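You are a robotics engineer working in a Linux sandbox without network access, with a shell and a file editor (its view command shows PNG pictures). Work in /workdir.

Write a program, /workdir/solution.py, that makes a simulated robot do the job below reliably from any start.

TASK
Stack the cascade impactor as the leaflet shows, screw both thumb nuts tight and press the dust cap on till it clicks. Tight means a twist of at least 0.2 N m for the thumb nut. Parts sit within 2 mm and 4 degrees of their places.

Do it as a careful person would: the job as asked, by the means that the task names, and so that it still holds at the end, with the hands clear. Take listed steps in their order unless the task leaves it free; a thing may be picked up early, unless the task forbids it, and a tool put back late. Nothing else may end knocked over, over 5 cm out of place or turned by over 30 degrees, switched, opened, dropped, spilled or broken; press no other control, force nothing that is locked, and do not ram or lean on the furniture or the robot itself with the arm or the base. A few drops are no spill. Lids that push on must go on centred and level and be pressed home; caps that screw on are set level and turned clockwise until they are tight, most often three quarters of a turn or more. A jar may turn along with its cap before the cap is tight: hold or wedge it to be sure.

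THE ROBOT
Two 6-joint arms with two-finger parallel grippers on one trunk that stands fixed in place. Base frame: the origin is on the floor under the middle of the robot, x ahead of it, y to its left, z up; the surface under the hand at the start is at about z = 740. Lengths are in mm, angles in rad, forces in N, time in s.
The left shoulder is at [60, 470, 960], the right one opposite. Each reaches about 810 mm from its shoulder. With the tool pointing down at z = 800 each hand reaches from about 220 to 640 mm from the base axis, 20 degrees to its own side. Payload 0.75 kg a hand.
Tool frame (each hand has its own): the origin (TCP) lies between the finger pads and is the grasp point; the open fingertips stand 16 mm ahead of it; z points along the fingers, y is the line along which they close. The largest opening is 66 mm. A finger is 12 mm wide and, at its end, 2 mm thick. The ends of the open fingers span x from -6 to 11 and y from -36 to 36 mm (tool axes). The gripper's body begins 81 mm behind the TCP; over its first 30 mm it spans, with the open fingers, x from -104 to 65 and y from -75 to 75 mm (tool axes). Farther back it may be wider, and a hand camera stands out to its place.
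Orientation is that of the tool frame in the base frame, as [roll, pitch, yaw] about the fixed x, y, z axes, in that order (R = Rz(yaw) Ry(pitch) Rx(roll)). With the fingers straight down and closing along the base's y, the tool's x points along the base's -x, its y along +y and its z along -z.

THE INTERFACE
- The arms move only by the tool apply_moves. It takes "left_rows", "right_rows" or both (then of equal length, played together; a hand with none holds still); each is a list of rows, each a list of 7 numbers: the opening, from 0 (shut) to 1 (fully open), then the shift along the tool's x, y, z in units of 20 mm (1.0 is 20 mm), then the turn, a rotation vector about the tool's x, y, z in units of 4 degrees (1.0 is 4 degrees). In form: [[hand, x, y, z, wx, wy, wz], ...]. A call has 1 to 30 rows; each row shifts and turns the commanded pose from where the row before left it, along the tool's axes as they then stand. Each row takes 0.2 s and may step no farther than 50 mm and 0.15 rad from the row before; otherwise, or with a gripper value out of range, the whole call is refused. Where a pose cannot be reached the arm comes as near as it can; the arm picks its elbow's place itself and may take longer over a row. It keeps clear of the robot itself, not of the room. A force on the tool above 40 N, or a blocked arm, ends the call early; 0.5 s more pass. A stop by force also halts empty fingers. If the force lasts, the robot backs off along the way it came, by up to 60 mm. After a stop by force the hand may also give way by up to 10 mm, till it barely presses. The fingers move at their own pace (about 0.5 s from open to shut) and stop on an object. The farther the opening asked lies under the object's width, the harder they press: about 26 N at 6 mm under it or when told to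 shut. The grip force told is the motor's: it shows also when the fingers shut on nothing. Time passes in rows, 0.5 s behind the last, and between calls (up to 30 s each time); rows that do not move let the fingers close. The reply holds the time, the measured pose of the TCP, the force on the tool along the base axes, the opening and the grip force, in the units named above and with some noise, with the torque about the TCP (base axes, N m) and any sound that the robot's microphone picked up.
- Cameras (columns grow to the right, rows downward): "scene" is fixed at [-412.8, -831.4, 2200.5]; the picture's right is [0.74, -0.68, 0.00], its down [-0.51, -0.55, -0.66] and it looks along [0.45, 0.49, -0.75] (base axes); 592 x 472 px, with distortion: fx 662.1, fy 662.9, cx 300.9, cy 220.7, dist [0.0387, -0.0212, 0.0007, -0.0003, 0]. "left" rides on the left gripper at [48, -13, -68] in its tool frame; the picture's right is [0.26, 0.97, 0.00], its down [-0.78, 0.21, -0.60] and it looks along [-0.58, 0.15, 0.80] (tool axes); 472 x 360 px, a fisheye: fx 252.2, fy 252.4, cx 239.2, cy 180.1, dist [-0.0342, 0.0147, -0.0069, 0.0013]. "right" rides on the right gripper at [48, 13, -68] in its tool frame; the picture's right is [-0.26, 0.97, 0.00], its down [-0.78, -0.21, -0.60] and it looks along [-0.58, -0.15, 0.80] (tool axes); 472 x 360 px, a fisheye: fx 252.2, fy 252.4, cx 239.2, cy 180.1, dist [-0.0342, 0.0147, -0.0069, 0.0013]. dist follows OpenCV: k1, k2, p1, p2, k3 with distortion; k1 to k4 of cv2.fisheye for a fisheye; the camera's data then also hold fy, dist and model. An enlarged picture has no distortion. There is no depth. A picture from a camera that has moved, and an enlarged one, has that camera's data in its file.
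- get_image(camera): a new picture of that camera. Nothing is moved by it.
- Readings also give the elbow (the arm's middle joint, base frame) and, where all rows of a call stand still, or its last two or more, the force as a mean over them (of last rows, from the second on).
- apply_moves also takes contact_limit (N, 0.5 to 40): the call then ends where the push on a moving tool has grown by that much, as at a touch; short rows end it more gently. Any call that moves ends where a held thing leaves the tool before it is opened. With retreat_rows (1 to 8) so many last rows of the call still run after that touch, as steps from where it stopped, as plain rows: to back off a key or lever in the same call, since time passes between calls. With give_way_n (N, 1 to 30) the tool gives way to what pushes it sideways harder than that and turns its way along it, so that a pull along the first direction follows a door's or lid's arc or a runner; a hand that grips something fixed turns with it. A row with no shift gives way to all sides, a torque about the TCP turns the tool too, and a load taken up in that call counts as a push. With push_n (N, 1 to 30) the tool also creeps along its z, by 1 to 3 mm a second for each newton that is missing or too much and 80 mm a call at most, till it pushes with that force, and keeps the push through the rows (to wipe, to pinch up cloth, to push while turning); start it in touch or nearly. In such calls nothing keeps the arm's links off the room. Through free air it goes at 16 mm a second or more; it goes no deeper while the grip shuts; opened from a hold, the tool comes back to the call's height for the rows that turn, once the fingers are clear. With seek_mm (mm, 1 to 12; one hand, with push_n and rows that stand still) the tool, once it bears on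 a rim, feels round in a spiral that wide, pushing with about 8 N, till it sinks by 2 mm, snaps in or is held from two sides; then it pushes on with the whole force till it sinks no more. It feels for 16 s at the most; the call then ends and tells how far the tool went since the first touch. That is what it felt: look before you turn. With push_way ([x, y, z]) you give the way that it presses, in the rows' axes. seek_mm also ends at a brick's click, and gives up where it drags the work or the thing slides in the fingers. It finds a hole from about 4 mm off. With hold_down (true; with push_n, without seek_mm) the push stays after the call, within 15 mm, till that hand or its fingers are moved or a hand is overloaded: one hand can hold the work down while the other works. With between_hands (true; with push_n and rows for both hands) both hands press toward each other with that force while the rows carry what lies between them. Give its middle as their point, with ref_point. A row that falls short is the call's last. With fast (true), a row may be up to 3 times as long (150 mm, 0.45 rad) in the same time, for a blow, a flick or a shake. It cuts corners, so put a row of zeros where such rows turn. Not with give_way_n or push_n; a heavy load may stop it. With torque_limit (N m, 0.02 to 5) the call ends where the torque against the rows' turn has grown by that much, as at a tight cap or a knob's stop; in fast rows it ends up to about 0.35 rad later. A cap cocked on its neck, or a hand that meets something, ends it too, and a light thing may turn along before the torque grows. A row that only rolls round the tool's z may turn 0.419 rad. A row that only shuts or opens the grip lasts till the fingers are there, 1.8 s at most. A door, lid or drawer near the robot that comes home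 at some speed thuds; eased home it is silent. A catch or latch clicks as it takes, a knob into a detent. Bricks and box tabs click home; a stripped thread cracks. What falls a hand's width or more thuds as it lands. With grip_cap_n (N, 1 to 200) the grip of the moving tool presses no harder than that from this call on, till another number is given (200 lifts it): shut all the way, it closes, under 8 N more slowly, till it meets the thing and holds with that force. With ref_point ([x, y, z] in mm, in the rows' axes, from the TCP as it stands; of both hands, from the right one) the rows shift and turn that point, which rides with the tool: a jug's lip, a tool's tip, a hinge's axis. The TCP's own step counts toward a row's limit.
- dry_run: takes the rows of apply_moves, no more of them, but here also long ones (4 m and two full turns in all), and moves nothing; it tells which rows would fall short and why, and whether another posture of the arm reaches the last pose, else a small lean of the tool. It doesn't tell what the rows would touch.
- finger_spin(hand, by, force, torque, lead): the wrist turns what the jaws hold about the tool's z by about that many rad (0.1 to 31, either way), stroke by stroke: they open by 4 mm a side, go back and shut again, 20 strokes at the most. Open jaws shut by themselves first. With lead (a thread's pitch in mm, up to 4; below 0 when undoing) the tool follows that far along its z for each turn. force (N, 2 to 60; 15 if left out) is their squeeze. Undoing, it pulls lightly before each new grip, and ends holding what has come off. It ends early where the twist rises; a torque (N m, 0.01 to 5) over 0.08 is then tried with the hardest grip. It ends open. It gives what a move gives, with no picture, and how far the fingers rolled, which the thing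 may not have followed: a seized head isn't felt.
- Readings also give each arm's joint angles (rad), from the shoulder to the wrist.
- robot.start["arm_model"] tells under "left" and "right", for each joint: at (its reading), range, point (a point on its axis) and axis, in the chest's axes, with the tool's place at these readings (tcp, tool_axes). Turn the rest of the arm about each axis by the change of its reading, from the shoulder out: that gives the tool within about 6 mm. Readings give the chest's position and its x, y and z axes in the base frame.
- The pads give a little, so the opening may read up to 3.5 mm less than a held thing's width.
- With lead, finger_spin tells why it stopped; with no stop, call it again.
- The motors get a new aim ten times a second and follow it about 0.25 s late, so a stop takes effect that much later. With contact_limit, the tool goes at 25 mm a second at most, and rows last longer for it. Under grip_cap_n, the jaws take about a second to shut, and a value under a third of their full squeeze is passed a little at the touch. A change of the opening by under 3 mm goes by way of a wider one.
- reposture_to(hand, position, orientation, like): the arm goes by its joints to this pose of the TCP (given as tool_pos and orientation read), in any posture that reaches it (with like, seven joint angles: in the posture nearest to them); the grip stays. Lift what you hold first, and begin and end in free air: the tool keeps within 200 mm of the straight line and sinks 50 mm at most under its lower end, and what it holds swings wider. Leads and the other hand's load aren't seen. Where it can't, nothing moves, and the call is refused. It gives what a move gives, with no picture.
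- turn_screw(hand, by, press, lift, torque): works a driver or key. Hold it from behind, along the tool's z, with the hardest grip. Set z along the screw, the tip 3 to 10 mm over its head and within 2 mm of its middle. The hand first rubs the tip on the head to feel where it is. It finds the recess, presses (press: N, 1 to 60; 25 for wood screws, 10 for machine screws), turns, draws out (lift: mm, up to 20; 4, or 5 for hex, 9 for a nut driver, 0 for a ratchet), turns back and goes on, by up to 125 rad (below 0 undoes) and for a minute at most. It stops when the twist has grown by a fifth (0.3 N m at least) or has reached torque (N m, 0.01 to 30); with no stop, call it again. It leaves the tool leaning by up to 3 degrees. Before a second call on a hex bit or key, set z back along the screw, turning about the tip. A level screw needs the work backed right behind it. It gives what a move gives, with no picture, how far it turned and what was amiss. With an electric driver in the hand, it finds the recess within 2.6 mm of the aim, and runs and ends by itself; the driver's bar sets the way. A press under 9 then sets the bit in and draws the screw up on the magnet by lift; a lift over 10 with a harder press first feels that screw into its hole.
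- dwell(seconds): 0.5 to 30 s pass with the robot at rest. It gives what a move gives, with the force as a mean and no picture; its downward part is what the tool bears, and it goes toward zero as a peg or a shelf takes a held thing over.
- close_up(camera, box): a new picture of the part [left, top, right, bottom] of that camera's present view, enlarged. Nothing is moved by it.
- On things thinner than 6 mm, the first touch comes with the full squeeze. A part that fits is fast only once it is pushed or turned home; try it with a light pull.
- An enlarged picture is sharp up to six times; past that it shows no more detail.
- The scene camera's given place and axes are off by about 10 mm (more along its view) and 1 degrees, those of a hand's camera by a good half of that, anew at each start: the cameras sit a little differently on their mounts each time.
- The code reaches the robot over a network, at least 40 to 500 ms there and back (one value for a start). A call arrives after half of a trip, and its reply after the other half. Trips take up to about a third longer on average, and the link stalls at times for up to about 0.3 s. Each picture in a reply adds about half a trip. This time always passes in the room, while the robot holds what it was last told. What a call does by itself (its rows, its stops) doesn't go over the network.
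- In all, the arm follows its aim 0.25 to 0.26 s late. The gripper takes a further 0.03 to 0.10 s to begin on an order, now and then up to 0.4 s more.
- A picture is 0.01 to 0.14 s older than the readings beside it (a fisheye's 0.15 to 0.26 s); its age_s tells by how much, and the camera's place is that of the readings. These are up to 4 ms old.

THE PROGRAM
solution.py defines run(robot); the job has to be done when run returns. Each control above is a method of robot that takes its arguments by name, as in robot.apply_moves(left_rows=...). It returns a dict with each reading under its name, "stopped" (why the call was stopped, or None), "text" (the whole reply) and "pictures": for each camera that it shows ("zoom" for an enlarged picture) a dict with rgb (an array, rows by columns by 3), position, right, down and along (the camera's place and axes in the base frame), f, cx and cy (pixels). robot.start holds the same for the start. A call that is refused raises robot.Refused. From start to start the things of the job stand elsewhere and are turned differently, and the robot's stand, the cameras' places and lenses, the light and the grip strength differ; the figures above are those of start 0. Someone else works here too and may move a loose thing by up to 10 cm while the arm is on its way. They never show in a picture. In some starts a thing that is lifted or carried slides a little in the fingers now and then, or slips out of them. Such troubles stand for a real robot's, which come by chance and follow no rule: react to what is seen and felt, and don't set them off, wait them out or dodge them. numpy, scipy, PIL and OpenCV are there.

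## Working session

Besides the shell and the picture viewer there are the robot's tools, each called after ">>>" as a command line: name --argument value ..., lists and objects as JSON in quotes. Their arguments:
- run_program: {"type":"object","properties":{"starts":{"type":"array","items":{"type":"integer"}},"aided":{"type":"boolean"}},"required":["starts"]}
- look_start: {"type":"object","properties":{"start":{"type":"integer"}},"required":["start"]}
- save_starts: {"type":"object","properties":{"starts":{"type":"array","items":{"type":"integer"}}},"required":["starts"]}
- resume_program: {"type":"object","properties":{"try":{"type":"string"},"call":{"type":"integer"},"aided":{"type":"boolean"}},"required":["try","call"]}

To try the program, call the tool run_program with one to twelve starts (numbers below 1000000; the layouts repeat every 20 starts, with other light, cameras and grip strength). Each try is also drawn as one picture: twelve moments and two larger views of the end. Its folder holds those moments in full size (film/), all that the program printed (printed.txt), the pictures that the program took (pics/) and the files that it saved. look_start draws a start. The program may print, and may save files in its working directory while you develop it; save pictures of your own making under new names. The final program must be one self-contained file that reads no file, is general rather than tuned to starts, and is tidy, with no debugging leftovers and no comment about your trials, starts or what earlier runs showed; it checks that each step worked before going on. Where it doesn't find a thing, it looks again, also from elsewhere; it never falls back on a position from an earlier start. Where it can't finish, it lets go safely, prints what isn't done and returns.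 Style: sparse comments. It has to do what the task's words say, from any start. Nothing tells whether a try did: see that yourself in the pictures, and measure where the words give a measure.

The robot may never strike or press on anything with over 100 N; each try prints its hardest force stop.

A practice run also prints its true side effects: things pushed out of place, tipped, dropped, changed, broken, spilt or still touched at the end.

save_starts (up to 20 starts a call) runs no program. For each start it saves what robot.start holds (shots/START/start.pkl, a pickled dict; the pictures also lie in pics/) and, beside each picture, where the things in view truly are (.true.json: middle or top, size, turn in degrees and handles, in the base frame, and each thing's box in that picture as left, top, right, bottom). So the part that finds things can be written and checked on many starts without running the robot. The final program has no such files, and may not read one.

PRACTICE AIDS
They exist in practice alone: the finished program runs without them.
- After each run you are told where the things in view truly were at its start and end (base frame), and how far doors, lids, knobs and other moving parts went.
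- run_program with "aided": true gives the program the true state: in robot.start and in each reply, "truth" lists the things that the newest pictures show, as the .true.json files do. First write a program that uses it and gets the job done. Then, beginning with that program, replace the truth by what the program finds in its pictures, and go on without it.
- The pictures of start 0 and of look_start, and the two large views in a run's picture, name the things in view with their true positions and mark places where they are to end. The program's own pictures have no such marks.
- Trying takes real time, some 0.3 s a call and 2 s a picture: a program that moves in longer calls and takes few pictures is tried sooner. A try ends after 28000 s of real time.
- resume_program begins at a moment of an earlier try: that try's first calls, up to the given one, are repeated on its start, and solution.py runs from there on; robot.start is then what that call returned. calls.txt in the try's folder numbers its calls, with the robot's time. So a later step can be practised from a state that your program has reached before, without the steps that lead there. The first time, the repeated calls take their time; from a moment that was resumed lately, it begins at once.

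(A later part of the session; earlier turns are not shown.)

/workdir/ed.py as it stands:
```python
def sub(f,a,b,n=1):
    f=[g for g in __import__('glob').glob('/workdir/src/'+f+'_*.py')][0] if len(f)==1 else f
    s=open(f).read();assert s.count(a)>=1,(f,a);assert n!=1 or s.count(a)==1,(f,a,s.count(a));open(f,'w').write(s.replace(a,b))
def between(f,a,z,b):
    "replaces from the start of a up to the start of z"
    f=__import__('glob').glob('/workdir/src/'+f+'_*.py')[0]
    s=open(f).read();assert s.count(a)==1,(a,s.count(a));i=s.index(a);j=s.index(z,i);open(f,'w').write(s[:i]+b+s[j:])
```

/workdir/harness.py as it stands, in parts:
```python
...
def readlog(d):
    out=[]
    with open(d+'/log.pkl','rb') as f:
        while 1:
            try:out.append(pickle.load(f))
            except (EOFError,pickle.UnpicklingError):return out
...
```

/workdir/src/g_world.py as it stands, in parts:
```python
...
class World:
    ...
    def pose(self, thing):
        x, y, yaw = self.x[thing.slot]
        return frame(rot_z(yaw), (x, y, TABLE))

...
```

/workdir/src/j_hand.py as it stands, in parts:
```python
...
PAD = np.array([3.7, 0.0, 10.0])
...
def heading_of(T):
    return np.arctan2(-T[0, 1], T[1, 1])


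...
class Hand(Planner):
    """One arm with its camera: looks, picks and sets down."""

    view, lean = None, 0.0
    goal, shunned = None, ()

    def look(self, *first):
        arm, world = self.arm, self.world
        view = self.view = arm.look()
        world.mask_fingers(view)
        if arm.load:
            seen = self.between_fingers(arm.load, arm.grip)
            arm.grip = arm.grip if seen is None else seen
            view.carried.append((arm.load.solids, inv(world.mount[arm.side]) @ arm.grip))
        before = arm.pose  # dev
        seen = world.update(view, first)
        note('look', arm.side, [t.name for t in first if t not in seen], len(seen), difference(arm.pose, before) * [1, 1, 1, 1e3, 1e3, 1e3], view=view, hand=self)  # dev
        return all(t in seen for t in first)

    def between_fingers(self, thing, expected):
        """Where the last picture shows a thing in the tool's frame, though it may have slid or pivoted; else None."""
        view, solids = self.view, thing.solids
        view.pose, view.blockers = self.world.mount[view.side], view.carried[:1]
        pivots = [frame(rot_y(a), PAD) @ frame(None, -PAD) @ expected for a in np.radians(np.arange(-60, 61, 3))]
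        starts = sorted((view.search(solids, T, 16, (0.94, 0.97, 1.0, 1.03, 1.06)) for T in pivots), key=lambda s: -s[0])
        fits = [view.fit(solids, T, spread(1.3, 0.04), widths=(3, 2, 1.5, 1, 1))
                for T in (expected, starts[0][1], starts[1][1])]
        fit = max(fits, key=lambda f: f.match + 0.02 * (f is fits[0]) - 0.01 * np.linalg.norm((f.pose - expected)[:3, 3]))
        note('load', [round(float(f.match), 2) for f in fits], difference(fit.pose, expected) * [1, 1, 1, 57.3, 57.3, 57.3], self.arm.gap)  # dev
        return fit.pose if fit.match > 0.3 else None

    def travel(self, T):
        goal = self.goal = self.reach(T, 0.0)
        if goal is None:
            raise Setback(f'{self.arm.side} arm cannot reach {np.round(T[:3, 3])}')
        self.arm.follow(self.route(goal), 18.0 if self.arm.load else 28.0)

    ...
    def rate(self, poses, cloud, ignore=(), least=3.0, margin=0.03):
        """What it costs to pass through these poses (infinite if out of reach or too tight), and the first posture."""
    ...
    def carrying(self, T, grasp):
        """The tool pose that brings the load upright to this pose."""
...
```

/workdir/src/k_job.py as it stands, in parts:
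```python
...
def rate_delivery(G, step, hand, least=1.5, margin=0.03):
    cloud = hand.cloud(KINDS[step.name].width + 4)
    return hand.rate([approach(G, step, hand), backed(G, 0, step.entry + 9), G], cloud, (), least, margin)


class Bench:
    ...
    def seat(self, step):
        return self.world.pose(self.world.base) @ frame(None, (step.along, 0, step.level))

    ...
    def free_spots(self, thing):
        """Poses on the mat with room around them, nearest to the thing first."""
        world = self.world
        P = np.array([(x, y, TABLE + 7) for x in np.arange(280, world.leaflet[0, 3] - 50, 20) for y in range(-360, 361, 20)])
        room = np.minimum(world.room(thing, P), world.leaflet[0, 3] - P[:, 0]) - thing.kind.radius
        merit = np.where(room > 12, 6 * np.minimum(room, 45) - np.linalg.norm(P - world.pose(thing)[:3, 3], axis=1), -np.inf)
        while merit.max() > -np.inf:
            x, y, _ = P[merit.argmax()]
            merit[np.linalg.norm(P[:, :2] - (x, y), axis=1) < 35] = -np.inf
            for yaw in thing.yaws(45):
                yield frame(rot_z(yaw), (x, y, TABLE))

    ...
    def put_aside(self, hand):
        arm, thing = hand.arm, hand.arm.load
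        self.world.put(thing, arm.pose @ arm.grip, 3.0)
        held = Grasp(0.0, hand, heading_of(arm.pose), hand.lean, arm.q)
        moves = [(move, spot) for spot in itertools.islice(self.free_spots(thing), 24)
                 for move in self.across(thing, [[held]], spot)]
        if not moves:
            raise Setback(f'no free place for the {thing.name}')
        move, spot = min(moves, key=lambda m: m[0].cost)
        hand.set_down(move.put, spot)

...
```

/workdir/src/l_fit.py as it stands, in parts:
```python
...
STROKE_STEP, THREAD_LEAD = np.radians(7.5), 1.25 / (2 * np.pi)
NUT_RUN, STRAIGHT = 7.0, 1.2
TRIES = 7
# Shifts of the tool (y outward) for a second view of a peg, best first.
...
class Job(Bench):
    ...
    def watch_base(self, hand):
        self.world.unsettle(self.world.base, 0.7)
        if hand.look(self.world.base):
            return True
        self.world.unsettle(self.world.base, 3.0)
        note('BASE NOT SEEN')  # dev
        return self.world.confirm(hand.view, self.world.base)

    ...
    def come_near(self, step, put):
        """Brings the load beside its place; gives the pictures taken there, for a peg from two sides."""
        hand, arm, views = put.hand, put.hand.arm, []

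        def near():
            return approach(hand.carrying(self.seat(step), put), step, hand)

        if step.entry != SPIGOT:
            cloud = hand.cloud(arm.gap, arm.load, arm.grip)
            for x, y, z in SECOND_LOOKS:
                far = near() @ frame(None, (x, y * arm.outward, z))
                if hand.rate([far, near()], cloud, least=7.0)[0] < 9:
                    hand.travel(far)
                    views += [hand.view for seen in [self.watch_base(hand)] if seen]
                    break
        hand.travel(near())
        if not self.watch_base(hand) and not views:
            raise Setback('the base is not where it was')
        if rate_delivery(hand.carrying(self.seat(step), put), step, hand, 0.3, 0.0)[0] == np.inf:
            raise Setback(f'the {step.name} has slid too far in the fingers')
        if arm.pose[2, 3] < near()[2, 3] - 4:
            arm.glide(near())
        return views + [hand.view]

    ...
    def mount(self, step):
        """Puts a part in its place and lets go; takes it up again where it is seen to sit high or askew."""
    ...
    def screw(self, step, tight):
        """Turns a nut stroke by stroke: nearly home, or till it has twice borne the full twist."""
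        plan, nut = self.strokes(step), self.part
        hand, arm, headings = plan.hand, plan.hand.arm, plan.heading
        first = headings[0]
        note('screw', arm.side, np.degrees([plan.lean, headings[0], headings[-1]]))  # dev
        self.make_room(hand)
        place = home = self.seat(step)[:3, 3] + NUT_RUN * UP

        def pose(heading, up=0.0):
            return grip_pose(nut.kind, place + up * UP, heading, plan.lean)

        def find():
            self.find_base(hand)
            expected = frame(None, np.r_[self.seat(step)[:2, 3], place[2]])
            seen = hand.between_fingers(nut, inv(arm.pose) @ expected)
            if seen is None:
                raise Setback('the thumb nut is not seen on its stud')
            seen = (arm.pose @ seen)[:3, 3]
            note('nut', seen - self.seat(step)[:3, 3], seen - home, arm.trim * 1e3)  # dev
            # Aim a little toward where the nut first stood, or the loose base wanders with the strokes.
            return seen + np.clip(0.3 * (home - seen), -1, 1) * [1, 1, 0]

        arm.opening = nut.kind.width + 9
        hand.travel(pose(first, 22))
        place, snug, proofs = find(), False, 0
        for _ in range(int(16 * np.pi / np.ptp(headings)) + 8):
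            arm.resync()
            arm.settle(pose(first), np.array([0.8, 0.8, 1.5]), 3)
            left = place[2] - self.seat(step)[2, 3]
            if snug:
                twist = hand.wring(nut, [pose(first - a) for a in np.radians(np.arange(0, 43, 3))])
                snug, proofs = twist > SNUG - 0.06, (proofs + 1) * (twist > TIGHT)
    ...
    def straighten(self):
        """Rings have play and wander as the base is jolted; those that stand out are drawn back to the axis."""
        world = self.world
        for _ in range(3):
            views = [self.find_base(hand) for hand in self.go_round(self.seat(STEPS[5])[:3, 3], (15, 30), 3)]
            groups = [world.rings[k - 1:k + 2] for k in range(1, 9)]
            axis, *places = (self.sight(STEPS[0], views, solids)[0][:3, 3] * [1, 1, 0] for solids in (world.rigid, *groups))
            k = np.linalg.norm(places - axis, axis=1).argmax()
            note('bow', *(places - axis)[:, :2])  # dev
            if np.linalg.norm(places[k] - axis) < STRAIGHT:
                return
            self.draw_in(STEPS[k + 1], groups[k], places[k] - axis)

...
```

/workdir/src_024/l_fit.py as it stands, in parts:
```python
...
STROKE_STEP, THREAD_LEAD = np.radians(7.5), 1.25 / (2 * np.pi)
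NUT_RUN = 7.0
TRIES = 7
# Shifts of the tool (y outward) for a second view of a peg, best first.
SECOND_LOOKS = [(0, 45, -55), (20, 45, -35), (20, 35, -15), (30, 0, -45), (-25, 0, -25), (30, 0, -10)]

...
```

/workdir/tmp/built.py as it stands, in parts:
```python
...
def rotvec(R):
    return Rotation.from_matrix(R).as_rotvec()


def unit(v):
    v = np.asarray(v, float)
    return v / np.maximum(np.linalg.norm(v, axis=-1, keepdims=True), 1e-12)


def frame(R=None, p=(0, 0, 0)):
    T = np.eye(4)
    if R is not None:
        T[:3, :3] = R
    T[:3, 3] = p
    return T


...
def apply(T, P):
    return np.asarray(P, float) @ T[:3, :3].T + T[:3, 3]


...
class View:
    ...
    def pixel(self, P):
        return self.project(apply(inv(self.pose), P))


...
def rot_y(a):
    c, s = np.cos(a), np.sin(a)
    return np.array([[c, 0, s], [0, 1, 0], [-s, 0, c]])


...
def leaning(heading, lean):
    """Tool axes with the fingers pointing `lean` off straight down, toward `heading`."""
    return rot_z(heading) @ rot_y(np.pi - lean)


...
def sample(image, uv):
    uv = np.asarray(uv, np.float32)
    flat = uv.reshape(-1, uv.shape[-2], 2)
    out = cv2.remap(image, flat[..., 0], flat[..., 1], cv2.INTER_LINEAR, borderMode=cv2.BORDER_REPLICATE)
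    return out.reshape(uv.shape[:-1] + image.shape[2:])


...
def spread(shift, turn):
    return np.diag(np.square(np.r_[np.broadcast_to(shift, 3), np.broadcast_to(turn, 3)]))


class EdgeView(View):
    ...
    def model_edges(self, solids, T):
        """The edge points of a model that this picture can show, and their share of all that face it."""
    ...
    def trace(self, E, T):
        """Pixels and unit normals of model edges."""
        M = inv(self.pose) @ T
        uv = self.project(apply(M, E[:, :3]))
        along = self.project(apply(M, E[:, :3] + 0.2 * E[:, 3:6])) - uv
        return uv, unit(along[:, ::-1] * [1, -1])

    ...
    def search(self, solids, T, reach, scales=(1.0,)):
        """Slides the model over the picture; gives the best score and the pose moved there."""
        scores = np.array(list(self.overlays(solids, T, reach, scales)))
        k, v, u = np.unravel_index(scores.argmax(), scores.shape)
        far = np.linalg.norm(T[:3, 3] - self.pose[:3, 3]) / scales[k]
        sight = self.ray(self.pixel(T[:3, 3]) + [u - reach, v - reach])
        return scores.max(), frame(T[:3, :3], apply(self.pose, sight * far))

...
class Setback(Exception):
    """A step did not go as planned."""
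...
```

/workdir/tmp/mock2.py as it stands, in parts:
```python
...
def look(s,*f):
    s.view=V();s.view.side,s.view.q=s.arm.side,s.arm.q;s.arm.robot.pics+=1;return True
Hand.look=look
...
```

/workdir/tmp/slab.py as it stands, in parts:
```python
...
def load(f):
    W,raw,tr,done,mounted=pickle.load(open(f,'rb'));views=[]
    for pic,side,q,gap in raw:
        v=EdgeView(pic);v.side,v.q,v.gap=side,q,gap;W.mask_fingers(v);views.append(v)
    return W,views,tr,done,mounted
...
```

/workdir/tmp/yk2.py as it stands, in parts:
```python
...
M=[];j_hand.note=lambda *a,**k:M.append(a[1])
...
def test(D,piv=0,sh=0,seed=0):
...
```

```bash
cd /workdir && export OMP_NUM_THREADS=1 && cat > tmp/yk4.py <<'E'
from yk2 import *
def slide(self, solids, T, shifts):
    E = self.model_edges(solids, T)[0]
    E = E[::len(E) // 100 + 1]
    if len(E)<5:return 0,T
    n = self.trace(E, T)[1]
    wanted = (np.c_[n[:, 0] ** 2 - n[:, 1] ** 2, 2 * n[:, 0] * n[:, 1]] * E[:, 6:]).astype(np.float32)
    s=(sample(self.grain,self.pixel(apply(T, E[:, :3]) + shifts[:, None]))*wanted).sum((1,2))/(E[:,6].sum()+5)
    return s.max(),frame(T[:3,:3],T[:3,3]+shifts[s.argmax()])
def make(mode):
  def bf(self, thing, expected):
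    view, solids = self.view, thing.solids
    view.pose, view.blockers = self.world.mount[view.side], view.carried[:1]
    pivots = [frame(rot_y(a), PAD) @ frame(None, -PAD) @ expected for a in np.radians(np.arange(-60, 61, 3))]
    if 'grid' in mode:
        sh=np.mgrid[-9:9.1:.6,0:1,-9:9.1:.6].reshape(3,-1).T;starts=[slide(view,solids,T,sh) for T in pivots]
    elif 'deep' in mode:
        u=unit(expected[:3,3]-view.pose[:3,3]);starts=[view.search(solids,frame(None,d*u)@T,16) for T in pivots for d in (-6,-3,0,3,6)]
    else:starts=[view.search(solids, T, 16, (0.94, 0.97, 1.0, 1.03, 1.06)) for T in pivots]
    starts=sorted(starts,key=lambda s:-s[0])
    fits = [view.fit(solids, T, spread(1.3, 0.04), widths=w) for w in [(3, 2, 1.5, 1, 1)]+[(12,8,6,4,3,2,1.5,1,1)]*('wide' in mode) for T in (expected, starts[0][1], starts[1][1])]
    fit = max(fits, key=lambda f: f.match + 0.02 * (f is fits[0]) - 0.01 * np.linalg.norm((f.pose - expected)[:3, 3]))
    M.append([round(float(fit.match),2)])
    return fit.pose if fit.match > 0.3 else None
  return bf
if __name__=='__main__':
  D=pickle.load(open('tmp/yoke9.pkl','rb'));D=[o for o in D if o['id']!='27_40:472']
  for m in sys.argv[1:]:
    print(m);Hand.between_fingers=make(m);test([o for o in D if o['id'][:5] in('27_53','27_58','27_40')]);test(D[::2],25,5);test(D[1::2],50,6)
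E
(python tmp/yk4.py wide deepwide > tmp/o1.txt & python tmp/yk4.py grid gridwide > tmp/o2.txt; wait); cat tmp/o1.txt tmp/o2.txt | cut -c1-420
```

```text
wide
0 0 bad 0 of 14 match [0.59 0.68 0.8 ] err [0.2 0.3 1.2 0.6] 0.30s []
25 5 bad 2 of 77 match [0.49 0.72 0.82] err [0.3 0.5 1.2 1.1] 0.30s ['27_41:378  bar 3mm 1d 0.75', '27_58:346  bar 6mm 14d 0.49']
50 6 bad 6 of 77 match [0.42 0.67 0.8 ] err [0.4 0.6 1.4 1.4] 0.29s ['24_11:349s  bar 6mm 7d 0.43', '25_11:412s  bar 3mm 3d 0.55', '27_41:355  bar 1mm 3d 0.85', '27_53:343  bar 6mm 0d 0.67', '27_55:319s  bar 4mm 5d 0.49', '27_58:366s  bar 10mm 6d 0.42']
deepwide
0 0 bad 0 of 14 match [0.67 0.69 0.81] err [0.2 0.3 1.  0.5] 0.49s []
25 5 bad 4 of 77 match [0.41 0.72 0.81] err [0.3 0.4 1.3 1.3] 0.47s ['27_40:474  bar 13mm 8d 0.41', '27_41:378  bar 3mm 1d 0.75', '27_53:341  bar 4mm 0d 0.75', '27_58:346  bar 6mm 14d 0.5']
50 6 bad 6 of 77 match [0.23 0.68 0.8 ] err [0.4 0.6 1.4 1.1] 0.45s ['24_11:349s  bar 2mm 4d 0.52', '25_11:412s  bar 3mm 4d 0.56', '27_41:355  bar 1mm 3d 0.85', '27_53:343  bar 4mm 0d 0.68', '27_55:319s  bar 4mm 6d 0.45', '27_58:366 None']
grid
0 0 bad 1 of 14 match [0.45 0.7  0.82] err [0.4 0.6 1.3 0.6] 0.32s ['27_58:366s  bar 5mm 15d 0.45']
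25 5 bad 2 of 77 match [0.49 0.73 0.82] err [0.2 0.4 1.1 0.9] 0.29s ['27_41:378  bar 3mm 1d 0.75', '27_45:374s  bar 10mm 17d 0.49']
50 6 bad 3 of 77 match [0.35 0.68 0.8 ] err [0.4 0.6 1.3 0.9] 0.30s ['27_41:355  bar 1mm 3d 0.85', '27_55:319s  bar 11mm 28d 0.35', '27_58:366s  bar 3mm 13d 0.37']
gridwide
0 0 bad 0 of 14 match [0.67 0.7  0.82] err [0.2 0.3 1.  0.5] 0.36s []
25 5 bad 2 of 77 match [0.49 0.74 0.82] err [0.2 0.4 1.2 1. ] 0.31s ['27_41:378  bar 3mm 1d 0.75', '27_45:374s  bar 10mm 17d 0.49']
50 6 bad 3 of 77 match [0.35 0.68 0.8 ] err [0.4 0.6 1.3 1.1] 0.30s ['27_41:355  bar 1mm 3d 0.85', '27_55:319s  bar 11mm 28d 0.35', '27_58:366s  bar 3mm 13d 0.37']
```

```bash
cd /workdir && export OMP_NUM_THREADS=1 && cat > tmp/yk5.py <<'E'
from yk2 import *
def make(span,wide,reach=16):
  def bf(self, thing, expected):
    view, solids = self.view, thing.solids
    view.pose, view.blockers = self.world.mount[view.side], view.carried[:1]
    pivots = [frame(rot_y(a), PAD) @ frame(None, -PAD) @ expected for a in np.radians(np.arange(-span, span+1, 3))]
    starts=sorted([view.search(solids, T, reach, (0.94, 0.97, 1.0, 1.03, 1.06)) for T in pivots],key=lambda s:-s[0])
    fits = [view.fit(solids, T, spread(1.3, 0.04), widths=w) for w in [(3, 2, 1.5, 1, 1)]+[(12,8,6,4,3,2,1.5,1,1)]*wide for T in (expected, starts[0][1], starts[1][1])]
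    fit = max(fits, key=lambda f: f.match + 0.02 * (f is fits[0]) - 0.01 * np.linalg.norm((f.pose - expected)[:3, 3]))
    M.append([round(float(fit.match),2)])
    return fit.pose if fit.match > 0.3 else None
  return bf
if __name__=='__main__':
  D=pickle.load(open('tmp/held9.pkl','rb'));D=[o for o in D if o['id'][:2]!='24']
  for m in sys.argv[1:]:
    print(m);Hand.between_fingers=make(*eval(m));test([o for o in D if o['seat']]);test([o for o in D if not o['seat']][::3]);test([o for o in D if not o['seat']][1::4],35,6)
E
(python tmp/yk5.py 30,0 > tmp/o1.txt & python tmp/yk5.py 60,1 > tmp/o2.txt; wait); cat tmp/o1.txt tmp/o2.txt | cut -c1-600
```

```text
30,0
0 0 bad 4 of 273 match [0.41 0.51 0.6 ] err [1.1 1.1 1.1 1.5] 0.12s ['25_23:203s late 6mm 2d 0.54', '25_32:121s late 4mm 5d 0.47', '27_58:74s late 3mm 5d 0.44', '27_58:712s  nut 3mm 1d 0.78']
0 0 bad 3 of 300 match [0.46 0.57 0.69] err [0.1 0.1 1.  1.4] 0.12s ['25_32:214 late 1mm 3d 0.49', '25_32:869  cap 0mm 7d 0.72', '27_58:77 late 1mm 3d 0.5']
35 6 bad 24 of 225 match [0.3  0.52 0.67] err [0.8 0.8 1.2 2.6] 0.12s ['25_13:202 tage 2mm 6d 0.53', '25_14:187 tage 8mm 24d 0.4', '25_16:269 late 2mm 4d 0.5', '25_23:208 late 4mm 5d 0.37', '25_28:65 late 2mm 4d 0.5', '25_32:61 late 5mm 1d 0.7', '25_32:869  cap 1mm 7d 0.71', '25_37:166 late 2mm 8d 0.44', '25_37:953  cap 1mm 5d 0.67', '27_40:107 tage 1mm 6d 0.54', '27_42:209 late 3mm 6d 0.32', '27_45:174 late 4mm 1d 0.6', '27_45:223 late 3mm 1d 0.44', '27_45:271 cone 3mm 6d 0.58']
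60,1
0 0 bad 3 of 273 match [0.43 0.51 0.6 ] err [1.1 1.1 1.1 1.4] 0.26s ['25_23:203s late 6mm 2d 0.54', '25_32:121s late 4mm 5d 0.47', '27_58:74s late 3mm 5d 0.44']
0 0 bad 3 of 300 match [0.46 0.57 0.69] err [0.1 0.1 1.  1.4] 0.25s ['25_32:214 late 1mm 3d 0.49', '25_32:869  cap 0mm 7d 0.72', '27_58:77 late 1mm 3d 0.5']
35 6 bad 8 of 225 match [0.43 0.56 0.68] err [0.6 0.6 1.  1.8] 0.26s ['25_32:61 late 5mm 1d 0.7', '25_32:869  cap 1mm 9d 0.66', '25_37:953  cap 1mm 4d 0.67', '27_40:107 tage 1mm 6d 0.54', '27_42:209 late 4mm 1d 0.56', '27_45:223 late 3mm 1d 0.44', '27_50:905  cap 1mm 6d 0.77', '27_58:65 late 2mm 3d 0.43']
```

```bash
cd /workdir && export OMP_NUM_THREADS=1 && python - <<'E'
from ed import *
sub('j','''        fits = [view.fit(solids, T, spread(1.3, 0.04), widths=(3, 2, 1.5, 1, 1))
                for T in (expected, starts[0][1], starts[1][1])]
''','''        fits = [view.fit(solids, T, spread(1.3, 0.04), widths=(*coarse, 3, 2, 1.5, 1, 1))
                for coarse in ((), (12, 8, 6, 4)) for T in (expected, starts[0][1], starts[1][1])]
''')
sub('j','''            arm.grip = arm.grip if seen is None else seen
''','''            self.sees_load = seen is not None
            arm.grip = seen if self.sees_load else arm.grip
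''')
sub('j',"    view, lean = None, 0.0\n","    view, lean, sees_load = None, 0.0, False\n")
sub('k','''        held = Grasp(0.0, hand, heading_of(arm.pose), hand.lean, arm.q)
''','''        upright = np.clip(np.arctan2(-arm.grip[0, 2], -arm.grip[2, 2]), -0.6, 0.9)
        held = Grasp(0.0, hand, heading_of(arm.pose), upright, arm.q)
''')
between('l','''        if step.entry != SPIGOT:
            cloud =''','''        if arm.pose[2, 3] < near()''','''        def look_from(T):
            hand.travel(T)
            seen, G = self.watch_base(hand), hand.carrying(self.seat(step), put)
            pivot = np.linalg.norm(rotvec(G[:3, :3].T @ leaning(put.heading, put.lean)))
            if not hand.sees_load or pivot > 0.35 or rate_delivery(G, step, hand, 0.3, 0.0)[0] == np.inf:
                raise Setback(f'the {step.name} has slid too far in the fingers')
            return seen

        if step.entry != SPIGOT:
            cloud = hand.cloud(arm.gap, arm.load, arm.grip)
            for x, y, z in SECOND_LOOKS:
                far = near() @ frame(None, (x, y * arm.outward, z))
                if hand.rate([far, near()], cloud, least=7.0)[0] < 9:
                    views = [hand.view] if look_from(far) else []
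                    break
        if not look_from(near()) and not views:
            raise Setback('the base is not where it was')
''')
sub('l',"        place = home = self.seat(step)[:3, 3] + NUT_RUN * UP\n","        left = 1.0 if tight else NUT_RUN\n        place = home = self.seat(step)[:3, 3] + left * UP\n")
sub('l',"hand.travel(pose(first, 22))","hand.travel(pose(first, 29 - left))")
E
for s in 41 59 40; do grep -E " (bow|draw|drawn) " runs/027_start$s/out.txt | cut -c1-170; echo; done; python - <<'E'
import sys;sys.path[:0]=['/workdir']
from harness import *
import numpy as np
L=readlog('runs/027_start41')
for n in (518,723,746,771,889,912,937,951):
    T=[t for k in range(n-6,n+1) for t in L[k]['r']['truth']]
    b=[t for t in T if 'base' in t['name']][-1]['centre'];R={round(t['centre'][2]/4):t for t in T if np.hypot(t['centre'][0]-b[0],t['centre'][1]-b[1])<8 and 'base' not in t['name']}
    print(n,*['%d,%d'%(R[z]['centre'][0]-b[0],R[z]['centre'][1]-b[1]) for z in sorted(R)])
print(T[0])
E
```

```text
518 bow [0.4 0.6] [0.6 0.6] [0.8 0.5] [0.8 0.4] [0.7 0.4] [0.5 0.5] [0.5 0.3] [0.4 0.1]
723 bow [0.8 0.8] [1.2 0.8] [1.4 0.8] [1.5 0.8] [1.4 0.9] [1.2 1.1] [1.  0.8] [0.9 0.5]
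723 draw green stage left [-107.5   75. ]
733 drawn [ 0.8 -0.5  0.5] 49.3
746 bow [0.8 0.8] [0.9 1.1] [1.1 1.3] [1.1 1.5] [0.9 1.5] [0.8 1.5] [0.8 1.3] [0.9 1.3]
746 draw green stage left [-107.1   75. ]
758 drawn [1.3 0.5 0.2] 49.3
771 bow [0.7 0.6] [0.8 0.9] [1.  1.1] [1.1 1.3] [1.1 1.3] [0.9 1.2] [0.8 1.1] [0.9 1.1]
771 draw green stage left [-107.1   75. ]
783 drawn [0.8 0.3 0.2] 49.3
889 bow [0.7 0.9] [0.8 1.3] [0.8 1.5] [0.7 1.7] [0.7 1.8] [0.6 1.7] [0.5 1.4] [0.5 1.3]
889 draw collection plate left [-107.6   75. ]
899 drawn [0.9 0.8 0.2] 49.3
912 bow [0.8 0.5] [1.  0.7] [1.1 0.8] [1.1 1. ] [1.  1.1] [0.8 1.2] [0.8 1.1] [0.8 1. ]
912 draw green stage left [-107.5   75. ]
924 drawn [ 0.3 -0.4  0.1] 49.3
937 bow [0.6 0.6] [0.8 0.8] [0.9 1. ] [0.9 1.2] [0.8 1.2] [0.7 1.2] [0.7 1.2] [0.7 1.1]
937 draw green stage left [-107.4   75. ]
946 drawn [0.5 0.2 0.2] 49.3

548 bow [ 0.1 -0.9] [ 0.4 -1.4] [ 0.4 -1.6] [ 0.3 -1.7] [ 0.1 -1.8] [-0.2 -1.8] [-0.5 -1.6] [-0.6 -1.3]
548 draw yellow stage left [12.8 75. ]
560 drawn [-0.1  0.3 -0.2] 49.3
574 bow [-0.  -0.8] [-0.  -0.7] [-0.1 -0.5] [-0.4 -0.2] [-0.7 -0. ] [-1.   0.1] [-1.2  0.4] [-1.1  0.7]
574 draw collection plate left [ 7.5 75. ]
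586 drawn [ 0.8 -0.7  0. ] 49.3
600 bow [ 0.  -0.7] [-0.  -0.7] [ 0.2 -0.7] [ 0.4 -0.5] [ 0.7 -0.7] [ 1.  -0.8] [ 1.  -0.8] [ 0.8 -0.4]
600 draw collection plate left [ 7.7 75. ]
614 drawn [ 1.   0.5 -0.5] 49.3
820 bow [ 0.2 -0.7] [ 0.2 -0.7] [ 0.2 -0.7] [ 0.2 -0.4] [ 0.1 -0.3] [-0.1  0.1] [-0.2  0.5] [-0.5  0.6]
953 bow [-0.2  1. ] [-0.3  1.3] [-0.5  1.6] [-0.6  1.7] [-0.6  1.8] [-0.6  1.5] [-0.6  1.2] [-0.6  0.8]
953 draw collection plate left [ 8.1 75. ]
966 drawn [ 1.   1.5 -0. ] 49.6
980 bow [0.3 0.5] [0.3 0.6] [0.3 0.7] [0.2 0.8] [0.2 0.9] [0.1 0.7] [0.1 0.6] [-0.1  0.5]

655 bow [0.6 0.8] [0.8 1. ] [0.7 1. ] [0.4 0.7] [0.1 0.4] [0.  0.1] [-0.1  0.1] [-0.2  0.4]
655 draw blue stage right [ 2.4 66. ]
667 drawn [1.  0.9 0.3] 48.9
681 bow [-0.6  0.3] [-0.7  0.3] [-0.9  0.1] [-1.1 -0.1] [-1.3 -0.4] [-1.4 -0.7] [-1.4 -0.7] [-1.3 -0.2]
681 draw collection plate right [ 2.4 75. ]
694 drawn [ 0.7 -0.2  0.1] 48.9
708 bow [-0.6  0.3] [-0.7  0.3] [-0.9  0.2] [-1.1  0.1] [-1.3  0. ] [-1.3  0. ] [-1.1  0.2] [-1.   0.4]
708 draw collection plate right [ 2.2 75. ]
720 drawn [0.6 0.4 0.2] 48.9
933 bow [-0.5  0.3] [-0.7  0.2] [-0.8  0.1] [-0.8 -0. ] [-0.8  0.1] [-0.7  0.1] [-0.6 -0.1] [-0.4  0.2]
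1071 bow [-0.3 -0.6] [-0.5 -0.7] [-0.6 -0.9] [-0.6 -0.8] [-0.6 -0.8] [-0.6 -0.7] [-0.5 -0.7] [-0.4 -0.5]

518 0,0 0,1 0,1 1,1 1,0 1,0 0,1 0,1 0,0 0,1
723 0,0 0,1 1,1 1,1 2,1 1,1 1,1 1,1 1,0 0,0
746 0,0 0,0 1,0 1,1 1,1 1,1 1,1 0,1 1,0 0,0
771 0,0 0,0 1,0 1,1 1,1 1,1 0,1 0,1 0,0 0,0
889 0,0 1,1 1,1 1,2 1,2 1,2 1,2 1,2 1,1 0,0 1,1
912 1,0 1,0 1,0 1,0 1,1 1,0 1,1 1,1 1,0 1,0 1,0
937 0,0 1,0 1,0 1,1 1,1 1,1 1,1 1,1 1,0 0,0 1,0
951 0,0 0,0 1,1 1,1 1,1 1,1 1,2 0,1 1,1 0,0 1,1
{'name': 'impactor base', 'centre': [399.0, -100.0, 834.0], 'size': [140.0, 90.0, 189.0], 'yaw': -12.0, 'tilt': 0, 'foot_top_z': [740.0, 929.0]}
```

View /workdir/runs/027_start59/film.png

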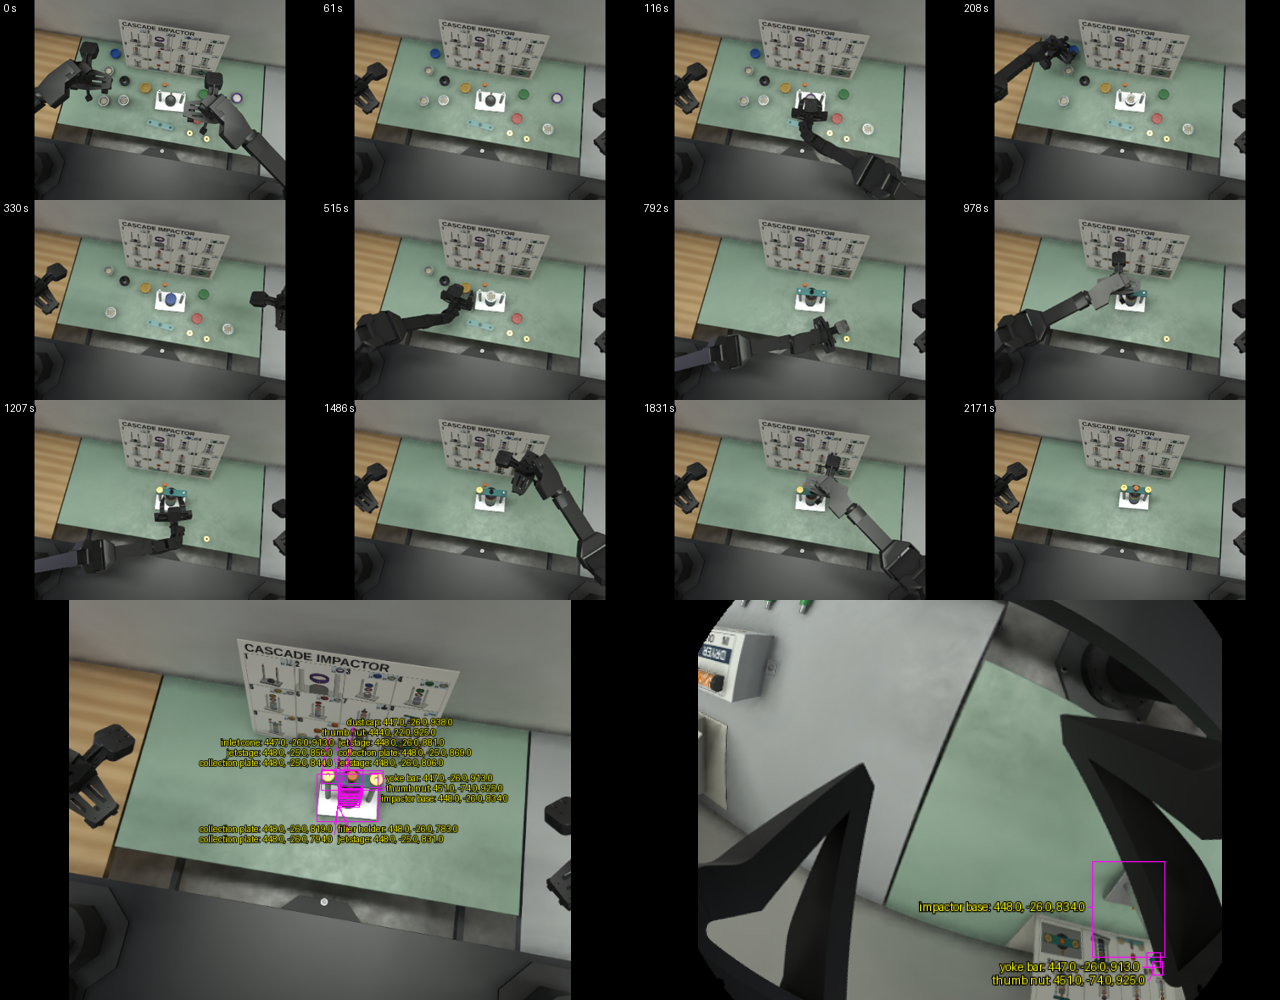

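```bash
cd /workdir && python - <<'E'
import sys;sys.path[:0]=['/workdir']
from harness import *
import numpy as np
L=readlog('runs/027_start59');last=None
for x in L:
    b=[t for t in x['r'].get('truth',[]) if 'impactor base' in t['name']]
    if b and (last is None or np.linalg.norm(np.array(b[0]['centre'])-last)>2.5):last=np.array(b[0]['centre']);print(x['n'],last[:2],b[0]['yaw'],end='; ')
E
grep -E " (screw|wring|==) " runs/027_start59/out.txt | tail -14| cut -c1-150; grep -h " wring " runs/027*/out.txt | cut -c1-110 | awk 'NR%2==0'
```

```text
0 [434. -11.] -86.0; 851 [437. -12.] -85.0; 888 [441. -29.] -86.0; 889 [445. -50.] -87.0; 939 [447. -43.] -86.0; 940 [448. -26.] -85.0; 279 == red stage left [4.4 0.6 3.3] [329.6   2.6  47.    0.    0.6]
303 == inlet cone left [4.7 0.5 3.4] [31.9  2.5 57.   0.   1.6]
330 == yoke bar right [6.6 0.9 4.3] [83.7 92.9 24.   0.   2. ]
359 == thumb nut left [2.7 0.  2. ] [298.9 -37.3  24.    0.    0.2]
385 screw left [  10.  -352.5 -472.5]
617 screw left [  10.  -352.5 -472.5]
656 wring [ 0.  2. 25. 21. 15.  8.  7. 13. 24. 33. 37. 39.]
678 wring [ 5.  4. 26. 25. 20. 16. 11. 10. 16. 16. 31. 39. 28. 28.]
682 == thumb nut right [3.2 0.3 1.2] [149.4  62.7  12.    0.    2.8]
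706 screw right [  10. -240. -390.]
820 screw right [  10. -240. -390.]
867 wring [ 4.  1. 26. 35. 38. 32.]
880 wring [ 1.  2. 19. 29. 40. 32.]
893 == dust cap left [5.7 1.3 3.5] [292.3 -62.5  35.    0.    1.5]
766 wring [-2. -1. 13. 10.  8. 22. 31. 36. 40.]
1018 wring [ 2.  6. 20. 22. 19. 10. 20. 28. 38. 44.]
578 wring [-2. -6. 15. 10.  4. 20. 24. 31. 41.]
841 wring [-1.  3. 11.  5. 16. 25. 35. 42.]
592 wring [ 4. -1. 20. 13.  3. 18. 26. 31. 41.]
853 wring [ 2.  1. 24. 16. 14. 11. 18. 28. 39. 52.]
692 wring [ 6.  4. 14. 13.  5. 19. 28. 33. 27. 20. 16.  9. 15. 10.]
966 wring [ 1.  0. 21. 21. 21. 14.  8. 10.  6. 11. 24. 29. 25. 22.]
723 wring [ 0.  6. 34. 41. 38. 41.]
1032 wring [ 5.  4. 37. 36. 33. 26. 20. 19.  9. 20. 31. 38.]
713 wring [ 4.  2. 30. 29. 20. 14.  5. 21. 33. 39.]
1150 wring [ 6.  7. 29. 29. 24. 21. 12. 16. 23. 33. 43. 33. 27. 26.]
502 wring [-3.  2.  5. 16. 26. 35. 27. 22. 17. 17. 12.  8.  3. 18.]
770 wring [ 3.  1. 23. 18. 13. 10. 13. 19. 33. 26. 30. 24. 25. 20.]
703 wring [ 4.  7. 22. 23. 43. 48.]
891 wring [ 1.  1. 29. 39. 46. 30.]
565 wring [ 2.  3. 33. 36. 25. 28. 15.  7. 12. 17. 27. 40.]
798 wring [ 4. -1. 42. 36. 32. 26.]
673 wring [ 6.  6. 22. 28. 41. 47.]
995 wring [ 3.  7. 34. 36. 27. 25. 21. 12. 16. 21. 36. 49.]
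678 wring [ 5.  4. 26. 25. 20. 16. 11. 10. 16. 16. 31. 39. 28. 28.]
880 wring [ 1.  2. 19. 29. 40. 32.]
```

```bash
cd /workdir && export OMP_NUM_THREADS=1 && python - <<'E'
from ed import *
sub('l','''        world = self.world
        for _ in range(3):
            views = [self.find_base''','''        world = self.world
        for allowed in STRAIGHT:
            views = [self.find_base''')
sub('l',"- axis) < STRAIGHT:","- axis) < allowed:")
sub('l',"NUT_RUN, STRAIGHT = 7.0, 1.2\n","NUT_RUN = 7.0\n# How far a ring may stay off the axis, from one round of straightening to the next.\nSTRAIGHT = (1.2, 1.2, 1.3, 1.3, 1.4, 1.5, 1.7, 2.0)\n")
E
python build.py install; (python tmp/mock.py 19 & python tmp/mock.py 24; wait); rm -rf src_028; cp -r src src_028; cp solution.py tmp/sol_028.py
```

```text
unused: []
2154 lines; long: []
24 Setback: the filter holder has slid too far in the fingers
Setback: the filter holder has slid too far in the fingers
Setback: the filter holder has slid too far in the fingers
Setback: the filter holder has slid too far in the fingers
Setback: the filter holder has slid too far in the fingers
Setback: the filter holder has slid too far in the fingers
Setback: the filter holder has slid too far in the fingers
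done 0 t 398 pics 42 cpu 15 picks 7 sights 0 [0. 0. 0.]
19 Setback: the filter holder has slid too far in the fingers
Setback: the filter holder has slid too far in the fingers
Setback: the filter holder has slid too far in the fingers
Setback: the filter holder has slid too far in the fingers
Setback: the filter holder has slid too far in the fingers
Setback: the filter holder has slid too far in the fingers
Setback: the filter holder has slid too far in the fingers
done 0 t 404 pics 42 cpu 18 picks 7 sights 0 [0. 0. 0.]
```

```bash
cd /workdir && export OMP_NUM_THREADS=1 && sed -i 's/s.view=V();/s.view=V();s.sees_load=True;/' tmp/mock.py tmp/mock2.py; (python tmp/mock.py 19 & python tmp/mock.py 24; wait)
```

```text
24 done 14 t 1529 pics 160 cpu 24 picks 18 sights 131 [0. 0. 0.]
19 done 14 t 1399 pics 135 cpu 30 picks 15 sights 131 [0. 0. 0.]
```

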